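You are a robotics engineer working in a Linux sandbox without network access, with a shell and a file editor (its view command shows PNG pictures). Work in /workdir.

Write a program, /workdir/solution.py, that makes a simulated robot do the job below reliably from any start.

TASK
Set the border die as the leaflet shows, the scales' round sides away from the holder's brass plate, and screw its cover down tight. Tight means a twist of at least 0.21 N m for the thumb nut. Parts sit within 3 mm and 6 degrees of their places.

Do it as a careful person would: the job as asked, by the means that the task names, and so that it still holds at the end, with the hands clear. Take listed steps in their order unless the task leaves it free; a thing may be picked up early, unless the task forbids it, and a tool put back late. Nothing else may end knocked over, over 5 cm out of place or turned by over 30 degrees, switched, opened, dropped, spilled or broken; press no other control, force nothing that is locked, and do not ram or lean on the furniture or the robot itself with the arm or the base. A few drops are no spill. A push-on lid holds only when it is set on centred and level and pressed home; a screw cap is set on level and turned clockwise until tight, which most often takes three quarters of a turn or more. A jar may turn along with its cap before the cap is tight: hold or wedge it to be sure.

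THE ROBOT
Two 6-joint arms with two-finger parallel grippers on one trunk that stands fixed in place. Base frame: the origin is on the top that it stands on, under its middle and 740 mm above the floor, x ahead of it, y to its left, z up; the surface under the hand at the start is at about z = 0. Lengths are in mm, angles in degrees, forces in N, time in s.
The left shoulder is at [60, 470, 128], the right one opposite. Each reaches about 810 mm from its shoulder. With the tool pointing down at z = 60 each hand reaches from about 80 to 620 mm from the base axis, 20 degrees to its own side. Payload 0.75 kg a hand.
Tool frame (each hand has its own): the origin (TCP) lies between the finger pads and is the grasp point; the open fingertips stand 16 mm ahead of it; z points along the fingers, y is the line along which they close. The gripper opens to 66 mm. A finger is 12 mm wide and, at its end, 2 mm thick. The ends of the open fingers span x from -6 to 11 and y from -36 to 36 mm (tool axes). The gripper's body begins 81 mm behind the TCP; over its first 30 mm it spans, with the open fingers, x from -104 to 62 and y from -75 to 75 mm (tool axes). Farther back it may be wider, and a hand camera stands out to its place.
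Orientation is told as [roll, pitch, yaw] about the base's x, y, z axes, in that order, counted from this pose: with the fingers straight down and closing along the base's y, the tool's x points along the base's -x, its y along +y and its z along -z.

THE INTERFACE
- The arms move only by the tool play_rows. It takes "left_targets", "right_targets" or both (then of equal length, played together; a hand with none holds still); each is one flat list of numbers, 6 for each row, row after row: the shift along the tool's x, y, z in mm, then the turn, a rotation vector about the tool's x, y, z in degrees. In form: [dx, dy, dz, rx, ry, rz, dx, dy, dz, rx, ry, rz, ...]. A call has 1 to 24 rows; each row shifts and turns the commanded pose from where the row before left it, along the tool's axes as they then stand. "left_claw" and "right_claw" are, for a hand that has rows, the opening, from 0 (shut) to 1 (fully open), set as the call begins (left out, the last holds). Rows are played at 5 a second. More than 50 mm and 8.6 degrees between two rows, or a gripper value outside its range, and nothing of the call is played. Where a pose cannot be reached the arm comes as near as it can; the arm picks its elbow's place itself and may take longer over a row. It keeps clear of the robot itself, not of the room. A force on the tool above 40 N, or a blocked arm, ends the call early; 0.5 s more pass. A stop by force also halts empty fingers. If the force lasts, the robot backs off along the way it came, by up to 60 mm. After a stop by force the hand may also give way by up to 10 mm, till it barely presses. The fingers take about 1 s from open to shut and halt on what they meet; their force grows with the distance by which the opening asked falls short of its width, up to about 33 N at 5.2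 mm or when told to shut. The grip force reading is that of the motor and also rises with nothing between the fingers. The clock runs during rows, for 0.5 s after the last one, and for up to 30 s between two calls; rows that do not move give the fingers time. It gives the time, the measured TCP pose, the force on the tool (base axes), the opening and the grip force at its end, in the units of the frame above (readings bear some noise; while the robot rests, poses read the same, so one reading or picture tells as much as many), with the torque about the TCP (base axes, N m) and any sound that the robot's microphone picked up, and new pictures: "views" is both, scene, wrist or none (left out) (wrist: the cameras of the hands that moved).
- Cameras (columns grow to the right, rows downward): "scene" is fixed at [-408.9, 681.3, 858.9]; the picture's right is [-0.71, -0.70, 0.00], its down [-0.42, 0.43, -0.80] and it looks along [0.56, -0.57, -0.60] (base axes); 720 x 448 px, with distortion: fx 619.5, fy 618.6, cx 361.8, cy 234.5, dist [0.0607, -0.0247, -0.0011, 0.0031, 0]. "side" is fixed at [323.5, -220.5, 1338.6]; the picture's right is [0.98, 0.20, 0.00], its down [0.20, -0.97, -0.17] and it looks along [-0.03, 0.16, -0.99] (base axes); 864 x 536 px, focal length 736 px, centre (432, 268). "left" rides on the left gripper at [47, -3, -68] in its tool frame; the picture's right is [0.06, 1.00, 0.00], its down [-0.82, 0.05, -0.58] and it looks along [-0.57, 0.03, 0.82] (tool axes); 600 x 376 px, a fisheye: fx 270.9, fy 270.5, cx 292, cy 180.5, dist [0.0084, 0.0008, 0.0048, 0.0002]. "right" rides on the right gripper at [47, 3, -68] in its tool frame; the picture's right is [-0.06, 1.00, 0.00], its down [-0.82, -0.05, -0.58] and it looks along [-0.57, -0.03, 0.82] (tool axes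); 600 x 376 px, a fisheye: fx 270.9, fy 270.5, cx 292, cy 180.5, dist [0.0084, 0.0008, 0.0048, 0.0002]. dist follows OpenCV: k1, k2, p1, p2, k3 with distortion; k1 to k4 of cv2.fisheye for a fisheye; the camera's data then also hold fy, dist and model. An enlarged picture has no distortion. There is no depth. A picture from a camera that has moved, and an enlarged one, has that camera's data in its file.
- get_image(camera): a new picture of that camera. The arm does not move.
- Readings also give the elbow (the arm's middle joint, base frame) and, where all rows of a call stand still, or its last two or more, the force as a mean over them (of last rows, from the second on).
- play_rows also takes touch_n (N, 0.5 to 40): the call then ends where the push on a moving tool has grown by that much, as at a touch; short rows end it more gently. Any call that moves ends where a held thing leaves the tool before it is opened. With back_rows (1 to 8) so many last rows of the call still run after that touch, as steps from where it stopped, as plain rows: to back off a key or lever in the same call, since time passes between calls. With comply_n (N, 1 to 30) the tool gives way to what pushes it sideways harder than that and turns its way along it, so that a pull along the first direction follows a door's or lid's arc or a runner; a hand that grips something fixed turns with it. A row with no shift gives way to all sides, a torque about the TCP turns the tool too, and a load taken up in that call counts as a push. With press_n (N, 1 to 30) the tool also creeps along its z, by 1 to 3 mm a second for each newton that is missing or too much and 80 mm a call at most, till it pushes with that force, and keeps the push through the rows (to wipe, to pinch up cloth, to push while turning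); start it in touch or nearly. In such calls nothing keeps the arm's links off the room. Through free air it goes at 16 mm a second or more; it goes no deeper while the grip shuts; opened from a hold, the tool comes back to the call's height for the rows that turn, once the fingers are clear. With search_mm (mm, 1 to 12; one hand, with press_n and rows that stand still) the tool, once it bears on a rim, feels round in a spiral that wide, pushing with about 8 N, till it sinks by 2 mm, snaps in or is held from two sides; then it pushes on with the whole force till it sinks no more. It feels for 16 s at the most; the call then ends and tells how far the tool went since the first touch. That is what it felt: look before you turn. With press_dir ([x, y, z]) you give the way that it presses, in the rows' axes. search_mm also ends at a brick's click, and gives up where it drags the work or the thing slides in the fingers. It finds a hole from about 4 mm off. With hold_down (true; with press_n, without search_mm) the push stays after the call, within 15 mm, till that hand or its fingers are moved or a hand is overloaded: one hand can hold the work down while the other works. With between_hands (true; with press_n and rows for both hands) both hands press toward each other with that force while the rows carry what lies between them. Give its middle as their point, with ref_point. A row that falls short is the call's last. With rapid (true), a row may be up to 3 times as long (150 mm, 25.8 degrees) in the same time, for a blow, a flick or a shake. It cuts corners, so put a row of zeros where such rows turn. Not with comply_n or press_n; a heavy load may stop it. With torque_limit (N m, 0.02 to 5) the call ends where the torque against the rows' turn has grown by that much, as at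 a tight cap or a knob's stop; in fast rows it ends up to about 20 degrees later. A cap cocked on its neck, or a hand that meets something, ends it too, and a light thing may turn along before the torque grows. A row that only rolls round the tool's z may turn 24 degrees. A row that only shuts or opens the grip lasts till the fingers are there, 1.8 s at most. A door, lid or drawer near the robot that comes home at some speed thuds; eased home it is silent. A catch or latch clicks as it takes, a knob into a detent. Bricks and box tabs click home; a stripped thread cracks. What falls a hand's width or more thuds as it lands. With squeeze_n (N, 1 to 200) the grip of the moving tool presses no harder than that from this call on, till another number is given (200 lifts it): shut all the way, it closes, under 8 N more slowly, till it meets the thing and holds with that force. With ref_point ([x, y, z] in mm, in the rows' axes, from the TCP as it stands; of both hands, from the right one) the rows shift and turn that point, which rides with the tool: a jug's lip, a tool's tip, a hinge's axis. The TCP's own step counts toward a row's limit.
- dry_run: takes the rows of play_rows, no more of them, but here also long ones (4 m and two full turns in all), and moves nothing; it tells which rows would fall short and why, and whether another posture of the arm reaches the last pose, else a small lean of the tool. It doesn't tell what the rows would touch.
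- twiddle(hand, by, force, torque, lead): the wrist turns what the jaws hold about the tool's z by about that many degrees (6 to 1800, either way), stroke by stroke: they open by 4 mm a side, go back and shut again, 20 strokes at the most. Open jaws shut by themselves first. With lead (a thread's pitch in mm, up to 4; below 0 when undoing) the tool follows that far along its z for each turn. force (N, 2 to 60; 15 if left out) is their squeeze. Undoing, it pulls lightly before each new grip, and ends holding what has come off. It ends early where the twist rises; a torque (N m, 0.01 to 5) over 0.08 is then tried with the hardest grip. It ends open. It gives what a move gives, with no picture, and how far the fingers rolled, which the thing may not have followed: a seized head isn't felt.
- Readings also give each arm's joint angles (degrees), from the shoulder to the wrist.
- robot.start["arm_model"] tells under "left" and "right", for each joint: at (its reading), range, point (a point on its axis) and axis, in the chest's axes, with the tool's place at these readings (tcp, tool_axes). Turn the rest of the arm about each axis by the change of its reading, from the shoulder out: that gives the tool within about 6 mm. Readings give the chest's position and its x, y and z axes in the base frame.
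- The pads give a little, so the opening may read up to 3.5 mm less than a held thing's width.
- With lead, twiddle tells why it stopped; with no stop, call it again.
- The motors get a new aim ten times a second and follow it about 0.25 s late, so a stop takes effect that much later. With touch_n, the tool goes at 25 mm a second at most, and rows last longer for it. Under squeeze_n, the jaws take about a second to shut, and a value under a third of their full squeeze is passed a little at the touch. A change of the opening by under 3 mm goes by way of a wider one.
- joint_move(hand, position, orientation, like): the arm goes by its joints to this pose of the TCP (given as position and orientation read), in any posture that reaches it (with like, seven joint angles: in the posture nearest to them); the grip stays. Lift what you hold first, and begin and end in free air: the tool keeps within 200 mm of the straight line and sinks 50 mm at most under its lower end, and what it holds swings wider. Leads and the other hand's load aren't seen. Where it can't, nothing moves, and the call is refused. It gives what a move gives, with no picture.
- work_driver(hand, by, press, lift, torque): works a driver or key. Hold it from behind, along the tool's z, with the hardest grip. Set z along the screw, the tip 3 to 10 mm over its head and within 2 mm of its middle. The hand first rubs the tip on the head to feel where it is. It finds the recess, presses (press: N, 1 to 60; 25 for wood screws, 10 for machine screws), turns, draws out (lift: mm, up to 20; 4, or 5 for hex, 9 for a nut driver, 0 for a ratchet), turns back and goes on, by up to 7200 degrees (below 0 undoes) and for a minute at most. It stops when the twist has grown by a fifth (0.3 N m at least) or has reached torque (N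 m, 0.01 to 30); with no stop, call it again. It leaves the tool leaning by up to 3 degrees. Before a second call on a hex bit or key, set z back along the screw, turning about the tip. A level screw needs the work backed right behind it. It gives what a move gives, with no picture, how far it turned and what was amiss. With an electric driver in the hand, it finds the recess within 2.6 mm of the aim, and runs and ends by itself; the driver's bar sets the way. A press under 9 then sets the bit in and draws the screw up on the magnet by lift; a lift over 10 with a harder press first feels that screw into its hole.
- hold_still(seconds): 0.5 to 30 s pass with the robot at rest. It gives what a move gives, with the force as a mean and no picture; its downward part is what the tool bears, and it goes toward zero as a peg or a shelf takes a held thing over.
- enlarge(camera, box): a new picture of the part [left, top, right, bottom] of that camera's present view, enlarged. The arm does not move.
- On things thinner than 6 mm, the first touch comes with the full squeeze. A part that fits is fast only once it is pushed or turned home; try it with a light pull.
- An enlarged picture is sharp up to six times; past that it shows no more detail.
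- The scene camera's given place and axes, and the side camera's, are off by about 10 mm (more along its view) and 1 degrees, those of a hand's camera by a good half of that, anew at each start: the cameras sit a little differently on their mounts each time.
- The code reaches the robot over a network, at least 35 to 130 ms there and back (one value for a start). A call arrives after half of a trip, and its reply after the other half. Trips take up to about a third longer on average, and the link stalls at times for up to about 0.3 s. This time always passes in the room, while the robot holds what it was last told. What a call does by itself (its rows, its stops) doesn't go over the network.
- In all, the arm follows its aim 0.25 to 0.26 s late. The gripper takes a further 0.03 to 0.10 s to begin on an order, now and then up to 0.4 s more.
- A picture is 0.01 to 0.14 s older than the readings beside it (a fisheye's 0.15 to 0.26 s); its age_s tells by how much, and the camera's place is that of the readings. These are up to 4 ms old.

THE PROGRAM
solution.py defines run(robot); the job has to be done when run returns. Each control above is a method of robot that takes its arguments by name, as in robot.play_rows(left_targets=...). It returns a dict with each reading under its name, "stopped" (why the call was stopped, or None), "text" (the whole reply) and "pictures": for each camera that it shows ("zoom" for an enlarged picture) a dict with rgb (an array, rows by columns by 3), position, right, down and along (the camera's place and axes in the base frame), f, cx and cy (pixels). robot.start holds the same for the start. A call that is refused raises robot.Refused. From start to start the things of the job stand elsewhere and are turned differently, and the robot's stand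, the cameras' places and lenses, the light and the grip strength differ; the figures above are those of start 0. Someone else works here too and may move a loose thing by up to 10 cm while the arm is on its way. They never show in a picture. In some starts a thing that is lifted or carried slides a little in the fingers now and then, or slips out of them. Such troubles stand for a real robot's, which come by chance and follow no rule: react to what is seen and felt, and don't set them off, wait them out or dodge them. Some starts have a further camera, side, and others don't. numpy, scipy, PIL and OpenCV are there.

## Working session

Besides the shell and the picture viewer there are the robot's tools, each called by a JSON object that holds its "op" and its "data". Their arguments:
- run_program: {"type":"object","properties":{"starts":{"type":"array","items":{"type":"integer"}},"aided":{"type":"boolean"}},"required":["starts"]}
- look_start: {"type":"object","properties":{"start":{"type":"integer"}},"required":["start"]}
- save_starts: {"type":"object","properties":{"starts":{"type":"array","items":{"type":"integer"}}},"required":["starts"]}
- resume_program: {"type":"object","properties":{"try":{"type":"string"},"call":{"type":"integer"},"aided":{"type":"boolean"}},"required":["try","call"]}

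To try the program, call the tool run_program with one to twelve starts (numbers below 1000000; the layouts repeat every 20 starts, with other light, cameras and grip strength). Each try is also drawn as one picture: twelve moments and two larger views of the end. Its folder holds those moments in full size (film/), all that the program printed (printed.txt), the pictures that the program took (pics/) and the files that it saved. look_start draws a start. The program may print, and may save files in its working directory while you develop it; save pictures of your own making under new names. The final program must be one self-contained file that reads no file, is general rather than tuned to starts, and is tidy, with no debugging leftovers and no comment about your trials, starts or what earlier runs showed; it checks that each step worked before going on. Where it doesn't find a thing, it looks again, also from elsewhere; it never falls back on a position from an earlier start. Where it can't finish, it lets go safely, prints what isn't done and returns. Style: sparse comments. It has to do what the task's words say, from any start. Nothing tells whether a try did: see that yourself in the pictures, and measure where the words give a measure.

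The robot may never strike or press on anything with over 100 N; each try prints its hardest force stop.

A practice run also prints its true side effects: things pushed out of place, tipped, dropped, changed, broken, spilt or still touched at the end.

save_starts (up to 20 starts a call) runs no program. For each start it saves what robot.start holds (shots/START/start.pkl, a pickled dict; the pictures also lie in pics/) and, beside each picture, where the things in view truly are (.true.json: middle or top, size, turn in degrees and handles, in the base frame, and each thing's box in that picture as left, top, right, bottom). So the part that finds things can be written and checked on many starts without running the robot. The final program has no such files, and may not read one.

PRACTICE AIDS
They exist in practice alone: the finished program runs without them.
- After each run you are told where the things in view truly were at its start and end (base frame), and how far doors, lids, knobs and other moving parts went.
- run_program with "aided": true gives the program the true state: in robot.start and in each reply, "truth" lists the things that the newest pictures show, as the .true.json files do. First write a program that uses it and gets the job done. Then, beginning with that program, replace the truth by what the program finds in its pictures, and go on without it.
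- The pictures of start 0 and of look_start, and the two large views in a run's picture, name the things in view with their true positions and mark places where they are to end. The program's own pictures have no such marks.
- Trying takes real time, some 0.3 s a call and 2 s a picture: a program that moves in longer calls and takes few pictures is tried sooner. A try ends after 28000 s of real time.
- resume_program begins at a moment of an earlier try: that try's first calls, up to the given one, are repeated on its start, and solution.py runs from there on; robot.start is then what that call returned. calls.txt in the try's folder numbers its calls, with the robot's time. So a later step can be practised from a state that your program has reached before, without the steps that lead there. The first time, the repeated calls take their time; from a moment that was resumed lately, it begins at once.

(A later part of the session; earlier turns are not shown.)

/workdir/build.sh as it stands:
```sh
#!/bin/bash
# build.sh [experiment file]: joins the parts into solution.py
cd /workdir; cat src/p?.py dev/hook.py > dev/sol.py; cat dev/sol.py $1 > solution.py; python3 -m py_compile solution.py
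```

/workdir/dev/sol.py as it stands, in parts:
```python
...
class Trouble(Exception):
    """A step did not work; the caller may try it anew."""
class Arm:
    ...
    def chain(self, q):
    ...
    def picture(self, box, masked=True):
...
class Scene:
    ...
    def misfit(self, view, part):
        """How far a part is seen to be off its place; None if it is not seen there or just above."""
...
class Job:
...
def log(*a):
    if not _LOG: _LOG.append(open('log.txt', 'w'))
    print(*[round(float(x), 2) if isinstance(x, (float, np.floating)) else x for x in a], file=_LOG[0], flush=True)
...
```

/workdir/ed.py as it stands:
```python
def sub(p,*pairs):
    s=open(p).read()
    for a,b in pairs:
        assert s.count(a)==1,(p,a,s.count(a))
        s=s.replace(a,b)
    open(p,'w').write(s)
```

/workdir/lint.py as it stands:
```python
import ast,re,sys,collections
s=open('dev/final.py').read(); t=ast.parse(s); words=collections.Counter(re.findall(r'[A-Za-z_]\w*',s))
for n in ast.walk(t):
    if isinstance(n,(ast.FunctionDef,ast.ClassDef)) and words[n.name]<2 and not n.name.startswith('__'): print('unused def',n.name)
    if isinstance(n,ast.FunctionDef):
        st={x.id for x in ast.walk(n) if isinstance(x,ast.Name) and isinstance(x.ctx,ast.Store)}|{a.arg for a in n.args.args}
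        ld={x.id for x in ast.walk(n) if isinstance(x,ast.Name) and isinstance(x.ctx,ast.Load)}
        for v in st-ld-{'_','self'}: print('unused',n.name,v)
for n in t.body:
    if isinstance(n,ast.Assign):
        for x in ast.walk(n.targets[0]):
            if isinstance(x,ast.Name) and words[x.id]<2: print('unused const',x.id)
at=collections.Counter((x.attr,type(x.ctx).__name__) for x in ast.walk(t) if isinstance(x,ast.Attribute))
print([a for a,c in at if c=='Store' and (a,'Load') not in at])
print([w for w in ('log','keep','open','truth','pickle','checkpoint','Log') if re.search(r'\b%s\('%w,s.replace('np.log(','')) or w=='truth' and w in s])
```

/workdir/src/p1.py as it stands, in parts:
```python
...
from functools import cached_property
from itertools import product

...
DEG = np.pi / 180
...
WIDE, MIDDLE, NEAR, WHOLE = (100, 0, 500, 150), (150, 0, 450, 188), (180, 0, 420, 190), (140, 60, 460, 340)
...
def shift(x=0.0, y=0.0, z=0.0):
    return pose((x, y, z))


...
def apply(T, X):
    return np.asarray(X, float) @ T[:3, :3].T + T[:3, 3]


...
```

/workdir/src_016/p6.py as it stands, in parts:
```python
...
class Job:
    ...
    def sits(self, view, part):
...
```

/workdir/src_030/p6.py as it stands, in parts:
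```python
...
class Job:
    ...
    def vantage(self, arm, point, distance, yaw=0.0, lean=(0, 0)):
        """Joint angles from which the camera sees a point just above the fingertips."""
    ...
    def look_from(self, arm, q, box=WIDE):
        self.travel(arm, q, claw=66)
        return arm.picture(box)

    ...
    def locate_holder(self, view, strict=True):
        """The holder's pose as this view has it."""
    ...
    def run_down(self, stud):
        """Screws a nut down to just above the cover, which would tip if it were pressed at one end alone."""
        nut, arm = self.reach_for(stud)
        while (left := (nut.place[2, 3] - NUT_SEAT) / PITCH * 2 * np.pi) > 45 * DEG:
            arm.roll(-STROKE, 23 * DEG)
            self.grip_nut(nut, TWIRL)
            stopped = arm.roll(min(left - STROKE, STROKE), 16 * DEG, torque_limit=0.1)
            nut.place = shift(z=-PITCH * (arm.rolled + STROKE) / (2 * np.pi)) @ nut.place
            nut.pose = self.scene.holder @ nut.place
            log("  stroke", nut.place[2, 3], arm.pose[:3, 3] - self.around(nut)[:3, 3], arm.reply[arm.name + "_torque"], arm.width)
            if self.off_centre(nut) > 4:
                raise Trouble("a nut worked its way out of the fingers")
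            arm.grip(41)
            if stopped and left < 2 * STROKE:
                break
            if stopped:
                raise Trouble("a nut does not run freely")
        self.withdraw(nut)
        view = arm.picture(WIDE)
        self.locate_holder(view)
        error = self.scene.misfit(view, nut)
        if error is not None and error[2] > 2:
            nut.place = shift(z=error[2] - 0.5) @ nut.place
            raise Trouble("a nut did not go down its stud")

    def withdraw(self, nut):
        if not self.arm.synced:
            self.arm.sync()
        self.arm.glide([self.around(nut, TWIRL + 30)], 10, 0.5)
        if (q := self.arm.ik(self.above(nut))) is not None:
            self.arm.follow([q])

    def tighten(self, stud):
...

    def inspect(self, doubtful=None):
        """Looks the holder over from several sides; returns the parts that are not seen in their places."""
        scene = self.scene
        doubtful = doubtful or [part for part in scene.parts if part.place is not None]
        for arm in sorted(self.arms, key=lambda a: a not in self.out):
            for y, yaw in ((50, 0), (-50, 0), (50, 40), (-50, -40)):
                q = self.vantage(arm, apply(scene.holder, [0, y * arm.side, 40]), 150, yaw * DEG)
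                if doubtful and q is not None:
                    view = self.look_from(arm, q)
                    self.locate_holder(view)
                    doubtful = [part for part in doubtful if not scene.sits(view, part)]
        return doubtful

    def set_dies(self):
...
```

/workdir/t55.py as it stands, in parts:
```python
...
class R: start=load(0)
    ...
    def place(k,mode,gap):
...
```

```bash
cd /workdir; ls runs | tail -30; cat t72.py; ls runs/030_start93 | head; grep -n "" runs/030_start93/calls.txt | tail -5
```

```text
027_start109
027_start111
027_start114
027_start118
029_start102
029_start75
029_start76
029_start77
029_start78
029_start79
029_start80
029_start83
029_start84
029_start85
029_start89
029_start94
030_start120
030_start121
030_start122
030_start123
030_start125
030_start86
030_start87
030_start88
030_start90
030_start91
030_start92
030_start93
031_start121
031_start93
from ev import *
import json
from PIL import Image
def load(run,n):
    p='runs/%s/pics/%03d_zoom'%(run,n); d=json.load(open(p+'.json')); rgb=np.array(Image.open(p+'.png').convert('RGB'))
    return View(rgb,d['f'],(d['cx']-.5,d['cy']-.5),pose(d['position'],squared(np.transpose([d[k] for k in('right','down','along')]))))
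for n in (328,368,372,376,385):
    v=load('030_start93',n); sc=Scene(); sc.holder=shift(294,30,12)
    for k,y in zip(ORDER,POCKETS): p=Part(k,np.eye(4),1); p.place=shift(0,y,POCKET_FLOOR); sc.parts.append(p)
    p=Part('cover',np.eye(4),1); p.place=shift(z=COVER_SEAT); sc.parts.append(p)
    nut=Part('nut',np.eye(4),1); nut.place=shift(0,98,48.6 if n==328 else 41.75); sc.parts.append(nut); sc.move_holder(sc.holder)
    seen=sc.track_holder(v,40,spread(10,3)) or sc.search_holder(v)
    if not seen: print(n,'no holder'); continue
    v.pose=sc.holder@inv(seen[0]); seen=sc.track_holder(v,12,spread([10,10,1],[.5,.5,3])); v.pose=sc.holder@inv(seen[0])
    LOGS.clear(); sc.misfit(v,nut); sc.misfit(v,p); print(n,*LOGS,sep='\n  ')
calls.txt
film
film.png
pics
printed.txt
solution.py
762:762 1809.3 s play_rows
763:763 1811.7 s play_rows
764:764 1815.4 s play_rows
765:765 1815.5 s enlarge
766:766 1820.5 s play_rows
```

```bash
cd /workdir; cat > e1.py <<'EOF'
from ed import sub
sub('src/p1.py',("from itertools import product","from itertools import chain, product"))
sub('src/p6.py',
('''        self.withdraw(nut)
        view = arm.picture(WIDE)
        self.locate_holder(view)
        error = self.scene.misfit(view, nut)
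        if error is not None and error[2] > 2:
            nut.place = shift(z=error[2] - 0.5) @ nut.place
            raise Trouble("a nut did not go down its stud")
''','''        self.withdraw(nut)
        self.check_height(nut)

    def check_height(self, nut):
        """One view tells a nut's height only roughly, so it counts as too high only if all views agree."""
        first, heights = self.arm.picture(WIDE), []
        self.locate_holder(first)
        for view in chain([first], self.tour()):
            if (error := self.scene.misfit(view, nut)) is not None:
                if error[2] < 2:
                    return
                heights.append(error[2])
        nut.place = shift(z=min(heights, default=1) - 1) @ nut.place
        raise Trouble("a nut did not go down its stud")
'''),
('''    def inspect(self, doubtful=None):
        """Looks the holder over from several sides; returns the parts that are not seen in their places."""
        scene = self.scene
        doubtful = doubtful or [part for part in scene.parts if part.place is not None]
        for arm in sorted(self.arms, key=lambda a: a not in self.out):
            for y, yaw in ((50, 0), (-50, 0), (50, 40), (-50, -40)):
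                q = self.vantage(arm, apply(scene.holder, [0, y * arm.side, 40]), 150, yaw * DEG)
                if doubtful and q is not None:
                    view = self.look_from(arm, q)
                    self.locate_holder(view)
                    doubtful = [part for part in doubtful if not scene.sits(view, part)]
        return doubtful
''','''    def tour(self):
        """Yields views of the holder from several sides."""
        for arm in sorted(self.arms, key=lambda a: a not in self.out):
            for y, yaw in ((50, 0), (-50, 0), (50, 40), (-50, -40)):
                q = self.vantage(arm, apply(self.scene.holder, [0, y * arm.side, 40]), 150, yaw * DEG)
                if q is not None:
                    view = self.look_from(arm, q)
                    self.locate_holder(view)
                    yield view

    def inspect(self, doubtful=None):
        """Looks the holder over; returns the parts that are not seen in their places."""
        doubtful = doubtful or [part for part in self.scene.parts if part.place is not None]
        for view in self.tour():
            doubtful = [part for part in doubtful if not self.scene.sits(view, part)]
            if not doubtful:
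                break
        return doubtful
'''))
EOF
python3 e1.py && python3 strip.py && python3 lint.py; cat dev/hook.py; grep -n "THREAD\|PITCH\|NUT_SEAT" src/p1.py; cat lg.sh
```

```text
[]
[]


import pickle as _pickle, time as _time
np.set_printoptions(precision=2, suppress=True, linewidth=200)
_LOG = []
def log(*a):
    if not _LOG: _LOG.append(open('log.txt', 'w'))
    print(*[round(float(x), 2) if isinstance(x, (float, np.floating)) else x for x in a], file=_LOG[0], flush=True)
class Log:
    def __init__(s, robot):
        s.r = robot; s.start = robot.start; s.Refused = robot.Refused; s.f = open('log.pkl', 'wb'); s.n = 0; s.put('start', {}, robot.start)
    def put(s, n, kw, r):
        r = dict(r)
        if 'pictures' in r: r['pictures'] = {c: {k: (v if k != 'rgb' else cv2.imencode('.png', v, [cv2.IMWRITE_PNG_COMPRESSION, 1])[1]) for k, v in p.items()} for c, p in r['pictures'].items()}
        _pickle.dump((n, kw, r), s.f); s.f.flush()
    def __getattr__(s, n):
        def f(**kw):
            r = getattr(s.r, n)(**kw); s.n += 1; s.put(n, kw, r)
            if n == 'enlarge': log('  [pic %d]' % s.n)
            if r.get('stopped'): log('  [%d stopped: %s]' % (s.n, r['stopped']))
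            return r
        return f
def keep(name, obj):
    with open(name + '.pkl', 'ab') as f: _pickle.dump(obj, f)
def vdump(v): return (cv2.imencode('.png', v.rgb)[1], v.f, v.centre, v.pose, np.packbits(v.free), v.arm.name, v.read, v.arm.mount, v.arm.width)
def vload(d):
    rgb = cv2.imdecode(d[0], 1); v = View(rgb, d[1], d[2], d[3], np.unpackbits(d[4])[:rgb.shape[0] * rgb.shape[1]].reshape(rgb.shape[:2])); v.hand, v.read, v.mount, v.width = d[5:]; return v
def checkpoint(job, name, extra=None):
    log('== checkpoint', name, job.robot.n, 'cpu', _time.process_time())
29:NUT_SEAT = COVER_SEAT + COVER_TOP
30:THREAD, PITCH = 7.0, 1.25  # a nut drops over its stud and then screws down this far
#!/bin/bash
# lg.sh RUN [grep -v pattern]
cat /workdir/runs/$1*/log.txt | grep -v "${2:-settle\|\[pic\|  go \|  track}" | sed 's/  */ /g; s/\[ /[/g; s/ \]/]/g; s/; the commanded pose is now the measured one//g; s/stopped in row//g' | cut -c1-${3:-230}
```

```bash
cd /workdir; cat > dev/x_height.py <<'EOF'

_check, _misfit = Job.check_height, Scene.misfit
def _forced(self, nut):
    count = [5 if nut.place[1, 3] > 0 else 2]
    def misfit(s, view, part):
        e = _misfit(s, view, part); count[0] -= 1
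        return e if count[0] < 0 else None if count[0] % 2 else np.array([0, 0, 3., 0, 0, 0])
    Scene.misfit = misfit; log('CHECK HEIGHT')
    try: _check(self, nut)
    finally: Scene.misfit = _misfit; log('CHECKED')
Job.check_height = _forced
EOF
./build.sh dev/x_height.py
```

```text
(no output)
```

{"op": "run_program", "data": {"starts": [93,82,77], "aided": true}}

```text
start 93: the program ran to its end; ended at 1270 s after 602 calls; force stops 0; side effects: none; picture: runs/032_start93/film.png
truly, at the start (base frame, mm): red scale die middle [424.0, -237.0, 35.0], turned 39.0 degrees; blue ring die middle [436.0, 255.0, 35.0], turned -109.0 degrees; green star die middle [176.0, -142.0, 23.0], turned -7.0 degrees; yellow diamond die middle [206.0, 244.0, 35.0], turned -115.0 degrees; blue ring die middle [353.0, -31.0, 35.0], turned 103.0 degrees; red scale die middle [187.0, 33.0, 23.0], turned 4.0 degrees; slotted cover middle [402.0, 30.0, 25.0], turned -90.0 degrees; thumb nut middle [338.0, 214.0, 25.0], turned -11.0 degrees; thumb nut middle [233.0, -60.0, 25.0], turned 23.0 degrees; die holder middle [294.0, 30.0, 42.0], turned -90.0 degrees; cream work board middle [320.0, 30.0, 10.0], turned -90.0 degrees; border die leaflet middle [584.0, 22.0, 133.0], turned -87.0 degrees; tumbler middle [306.0, -332.0, 29.0], turned -90.0 degrees; tumbler middle [225.0, -332.0, 29.0], turned -90.0 degrees; tumbler middle [306.0, -413.0, 29.0], turned -90.0 degrees; tumbler middle [225.0, -413.0, 29.0], turned -90.0 degrees
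truly, at the end (base frame, mm): red scale die middle [295.0, -35.0, 45.0], turned -90.0 degrees; blue ring die middle [295.0, -9.0, 45.0], turned -90.0 degrees; green star die middle [295.0, 44.0, 45.0], turned -1.0 degrees; yellow diamond die middle [295.0, 17.0, 45.0], turned 90.0 degrees; blue ring die middle [296.0, 70.0, 45.0], turned 180.0 degrees; red scale die middle [296.0, 96.0, 45.0], turned -90.0 degrees; slotted cover middle [296.0, 30.0, 48.0], turned -90.0 degrees; thumb nut middle [296.0, 128.0, 66.0], turned 48.0 degrees; thumb nut middle [294.0, -67.0, 66.0], turned -107.0 degrees; tumbler middle [306.0, -413.0, 29.0], turned -90.0 degrees; tumbler middle [225.0, -413.0, 29.0], turned -90.0 degrees; tumbler middle [306.0, -494.0, 29.0], turned -90.0 degrees; tumbler middle [306.0, -332.0, 29.0], turned -90.0 degrees; tumbler middle [225.0, -494.0, 29.0], turned -90.0 degrees; tumbler middle [225.0, -332.0, 29.0], turned -90.0 degrees; shipping label middle [343.0, -620.0, 75.0], turned -90.0 degrees
The border die is set and both nuts are tight.

start 82: the program ran to its end; ended at 1470 s after 683 calls; force stops 0; side effects: none; picture: runs/032_start82/film.png
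truly, at the start (base frame, mm): red scale die middle [183.0, 46.0, 23.0], turned -75.0 degrees; blue ring die middle [156.0, -149.0, 10.0], turned -108.0 degrees; green star die middle [314.0, -374.0, 23.0], turned -146.0 degrees; yellow diamond die middle [214.0, 126.0, 35.0], turned 70.0 degrees; blue ring die middle [295.0, -290.0, 35.0], turned -44.0 degrees; red scale die middle [439.0, 107.0, 35.0], turned 71.0 degrees; slotted cover middle [402.0, -70.0, 25.0], turned -90.0 degrees; thumb nut middle [323.0, 104.0, 25.0], turned 125.0 degrees; thumb nut middle [186.0, -296.0, 14.0], turned 7.0 degrees; tumbler middle [306.0, -432.0, 29.0], turned -90.0 degrees; unfinished tray middle [375.0, 425.0, 21.0], turned -150.0 degrees; tumbler middle [306.0, -513.0, 29.0], turned -90.0 degrees; tumbler middle [225.0, -432.0, 29.0], turned -90.0 degrees; tumbler middle [225.0, -513.0, 29.0], turned -90.0 degrees; tumbler middle [306.0, -594.0, 29.0], turned -90.0 degrees; tumbler middle [225.0, -594.0, 29.0], turned -90.0 degrees
truly, at the end (base frame, mm): red scale die middle [295.0, -5.0, 45.0], turned -91.0 degrees; blue ring die middle [295.0, -31.0, 45.0], turned -1.0 degrees; green star die middle [295.0, -57.0, 45.0], turned 180.0 degrees; yellow diamond die middle [295.0, -83.0, 45.0], turned 89.0 degrees; blue ring die middle [294.0, -109.0, 45.0], turned -1.0 degrees; red scale die middle [294.0, -135.0, 45.0], turned -91.0 degrees; slotted cover middle [295.0, -69.0, 49.0], turned -91.0 degrees; thumb nut middle [296.0, 28.0, 66.0], turned -65.0 degrees; thumb nut middle [293.0, -168.0, 66.0], turned 24.0 degrees; tumbler middle [306.0, -432.0, 29.0], turned -90.0 degrees; tumbler middle [225.0, -432.0, 29.0], turned -90.0 degrees; tumbler middle [306.0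, -513.0, 29.0], turned -90.0 degrees; tumbler middle [225.0, -513.0, 29.0], turned -90.0 degrees; unfinished tray middle [375.0, 425.0, 21.0], turned -150.0 degrees; tumbler middle [306.0, -594.0, 29.0], turned -90.0 degrees; tumbler middle [225.0, -594.0, 29.0], turned -90.0 degrees
The border die is set and both nuts are tight.

start 77: the program ran to its end; ended at 1089 s after 497 calls; force stops 0; side effects: none; picture: runs/032_start77/film.png
truly, at the start (base frame, mm): red scale die middle [181.0, -136.0, 23.0], turned -87.0 degrees; blue ring die middle [241.0, 43.0, 35.0], turned -38.0 degrees; green star die middle [445.0, -341.0, 23.0], turned 123.0 degrees; yellow diamond die middle [230.0, 2.0, 35.0], turned 174.0 degrees; blue ring die middle [189.0, -51.0, 23.0], turned 0.0 degrees; red scale die middle [350.0, -94.0, 35.0], turned 97.0 degrees; slotted cover middle [402.0, -20.0, 25.0], turned -90.0 degrees; thumb nut middle [337.0, 196.0, 25.0], turned -39.0 degrees; thumb nut middle [424.0, -206.0, 25.0], turned -26.0 degrees; die holder middle [294.0, -20.0, 42.0], turned -90.0 degrees; cream work board middle [320.0, -20.0, 10.0], turned -90.0 degrees; tumbler middle [306.0, -382.0, 29.0], turned -90.0 degrees; tumbler middle [306.0, -463.0, 29.0], turned -90.0 degrees; tumbler middle [225.0, -382.0, 29.0], turned -90.0 degrees; border die leaflet middle [586.0, -61.0, 133.0], turned -95.0 degrees; tumbler middle [225.0, -463.0, 29.0], turned -90.0 degrees
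truly, at the end (base frame, mm): red scale die middle [295.0, -85.0, 45.0], turned -90.0 degrees; blue ring die middle [296.0, 19.0, 45.0], turned 0.0 degrees; green star die middle [295.0, -7.0, 45.0], turned 90.0 degrees; yellow diamond die middle [295.0, -33.0, 45.0], turned -90.0 degrees; blue ring die middle [295.0, -59.0, 45.0], turned 0.0 degrees; red scale die middle [296.0, 45.0, 45.0], turned -90.0 degrees; slotted cover middle [296.0, -20.0, 48.0], turned 90.0 degrees; thumb nut middle [295.0, 78.0, 66.0], turned 32.0 degrees; thumb nut middle [295.0, -118.0, 66.0], turned 172.0 degrees; tumbler middle [306.0, -382.0, 29.0], turned -90.0 degrees; tumbler middle [306.0, -463.0, 29.0], turned -90.0 degrees; tumbler middle [225.0, -382.0, 29.0], turned -90.0 degrees; tumbler middle [225.0, -463.0, 29.0], turned -90.0 degrees; tumbler middle [306.0, -544.0, 29.0], turned -90.0 degrees; unfinished tray middle [375.0, 475.0, 21.0], turned -150.0 degrees; tumbler middle [225.0, -544.0, 29.0], turned -90.0 degrees
The border die is set and both nuts are tight.
```

```bash
cd /workdir; for s in 93 82 77; do echo "== $s"; ./lg.sh 032_start$s | sed -n '/CHECK HEIGHT/,/CHECKED/p' | grep -v holder; ./lg.sh 032_start$s | grep TROUBLE; done; cp dev/final.py solution.py; diff dev/final_030.py solution.py | head -80
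```

```text
== 93
CHECK HEIGHT
SITS nut 0.81 [-0.41 0.02 2.16 0.13 -0.65 -0.02] 0.99
SITS nut 0.87 [0.02 0.2 -0.14 -0.26 -0.08 -0.02] 0.99
SITS nut 0.91 [0.04 0.22 0.35 -0.31 0.02 -0.] 0.15
SITS nut 0.89 [0.09 0.13 -0.48 -0.15 -0. -0.] 0.91
SITS nut 0.0 [-0.32 0.93 -0.46 0. -0. 0.] 0.0
SITS nut 0.0 [-1.57 1.43 -0.94 0. -0. -0.] 0.0
SITS nut 0.89 [0.03 0.31 -0.03 -0.4 -0.13 -0.] 0.91
CHECKED
CHECK HEIGHT
SITS nut 0.93 [-0.04 -0.42 -0.3 0.78 0.19 0.05] 0.99
SITS nut 0.87 [-0.2 -0.1 -0.13 0.05 0.03 -0.04] 0.99
SITS nut 0.0 [1.03 -1.06 -1.18 -0. 0. 0.] 0.0
SITS nut 0.86 [-0.16 -0.07 0.06 0.07 0.19 -0.05] 0.99
CHECKED
TROUBLE a part slipped out of the fingers
== 82
CHECK HEIGHT
SITS nut 0.79 [-0.17 -0.07 0.43 0.16 -0.57 -0.04] 0.99
SITS nut 0.73 [-0.2 0.03 0.48 0.18 -0.51 0.] 0.99
SITS nut 0.0 [-1.3 0.74 -0.26 0. -0. -0.] 0.0
SITS nut 0.83 [-0.16 0.05 0.08 0.33 -0.45 -0.06] 0.99
SITS nut 0.0 [-0.25 0.51 -0.26 0. -0. 0.] 0.0
SITS nut 0.0 [-1.57 1.45 -0.96 -0. 0. 0.] 0.0
SITS nut 0.89 [-0.11 0.11 0.05 0.05 -0.27 -0.01] 0.99
CHECKED
CHECK HEIGHT
SITS nut 0.92 [-0.05 0.22 -0.6 -0.37 0.21 -0.] 0.99
SITS nut 0.87 [-0.32 0.11 0.78 -0.42 -0.2 0.06] 0.99
SITS nut 0.0 [1.66 -1.52 -1. -0. -0. 0.] 0.0
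SITS nut 0.88 [0. 0.05 -0.13 -0.01 0.29 0.02] 0.99
CHECKED
== 77
CHECK HEIGHT
SITS nut 0.95 [0.03 0.16 -0.5 -0.24 -0.16 -0.03] 0.99
SITS nut 0.81 [-0.03 0.09 -0.19 -0.02 -0.19 -0.01] 0.99
SITS nut 0.0 [-1.55 0.94 -0.5 -0. -0. -0.] 0.0
SITS nut 0.86 [-0.01 -0.13 -0.11 0.3 -0.2 -0.02] 0.99
SITS nut 0.0 [-0.28 0.69 -0.35 -0. 0. 0.] 0.0
SITS nut 0.0 [-1.5 1.42 -0.92 -0. -0. -0.] 0.0
SITS nut 0.79 [-0.05 0.33 0.07 -0.57 -0.34 0.01] 0.99
CHECKED
CHECK HEIGHT
SITS nut 0.9 [0.01 -0.32 -0.6 0.59 0.26 0.02] 0.99
SITS nut 0.84 [-0.03 -0.29 -0.1 0.28 0.22 -0.01] 0.99
SITS nut 0.0 [2.22 -0.51 -1.01 0. 0. -0.] 0.0
SITS nut 0.86 [-0.03 -0.28 0. 0.24 0.39 0.06] 0.99
CHECKED
9c9
< from itertools import product
---
> from itertools import chain, product
1809,1814c1809,1821
<         view = arm.picture(WIDE)
<         self.locate_holder(view)
<         error = self.scene.misfit(view, nut)
<         if error is not None and error[2] > 2:
<             nut.place = shift(z=error[2] - 0.5) @ nut.place
<             raise Trouble("a nut did not go down its stud")
---
>         self.check_height(nut)
> 
>     def check_height(self, nut):
>         """One view tells a nut's height only roughly, so it counts as too high only if all views agree."""
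>         first, heights = self.arm.picture(WIDE), []
>         self.locate_holder(first)
>         for view in chain([first], self.tour()):
>             if (error := self.scene.misfit(view, nut)) is not None:
>                 if error[2] < 2:
>                     return
>                 heights.append(error[2])
>         nut.place = shift(z=min(heights, default=1) - 1) @ nut.place
>         raise Trouble("a nut did not go down its stud")
1854,1857c1861,1862
<     def inspect(self, doubtful=None):
<         """Looks the holder over from several sides; returns the parts that are not seen in their places."""
<         scene = self.scene
<         doubtful = doubtful or [part for part in scene.parts if part.place is not None]
---
>     def tour(self):
>         """Yields views of the holder from several sides."""
1860,1861c1865,1866
<                 q = self.vantage(arm, apply(scene.holder, [0, y * arm.side, 40]), 150, yaw * DEG)
<                 if doubtful and q is not None:
---
>                 q = self.vantage(arm, apply(self.scene.holder, [0, y * arm.side, 40]), 150, yaw * DEG)
>                 if q is not None:
1864c1869,1877
<                     doubtful = [part for part in doubtful if not scene.sits(view, part)]
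---
>                     yield view
> 
>     def inspect(self, doubtful=None):
>         """Looks the holder over; returns the parts that are not seen in their places."""
>         doubtful = doubtful or [part for part in self.scene.parts if part.place is not None]
>         for view in self.tour():
>             doubtful = [part for part in doubtful if not self.scene.sits(view, part)]
>             if not doubtful:
>                 break
```

```bash
cd /workdir; cp dev/final.py dev/final_033.py; cp -r src src_033; cmp solution.py dev/final_033.py && echo clean; ls runs | sed 's/.*start//' | sort -n | uniq | tr '\n' ' '
```

```text
clean
0 2 4 5 7 24 40 41 42 43 44 45 46 47 48 49 50 51 52 53 54 55 56 57 58 59 60 61 62 63 65 66 67 68 69 70 71 72 73 74 75 76 77 78 79 80 81 82 83 84 85 86 87 88 89 90 91 92 93 94 100 101 102 103 106 109 111 114 118 120 121 122 123 125 
```

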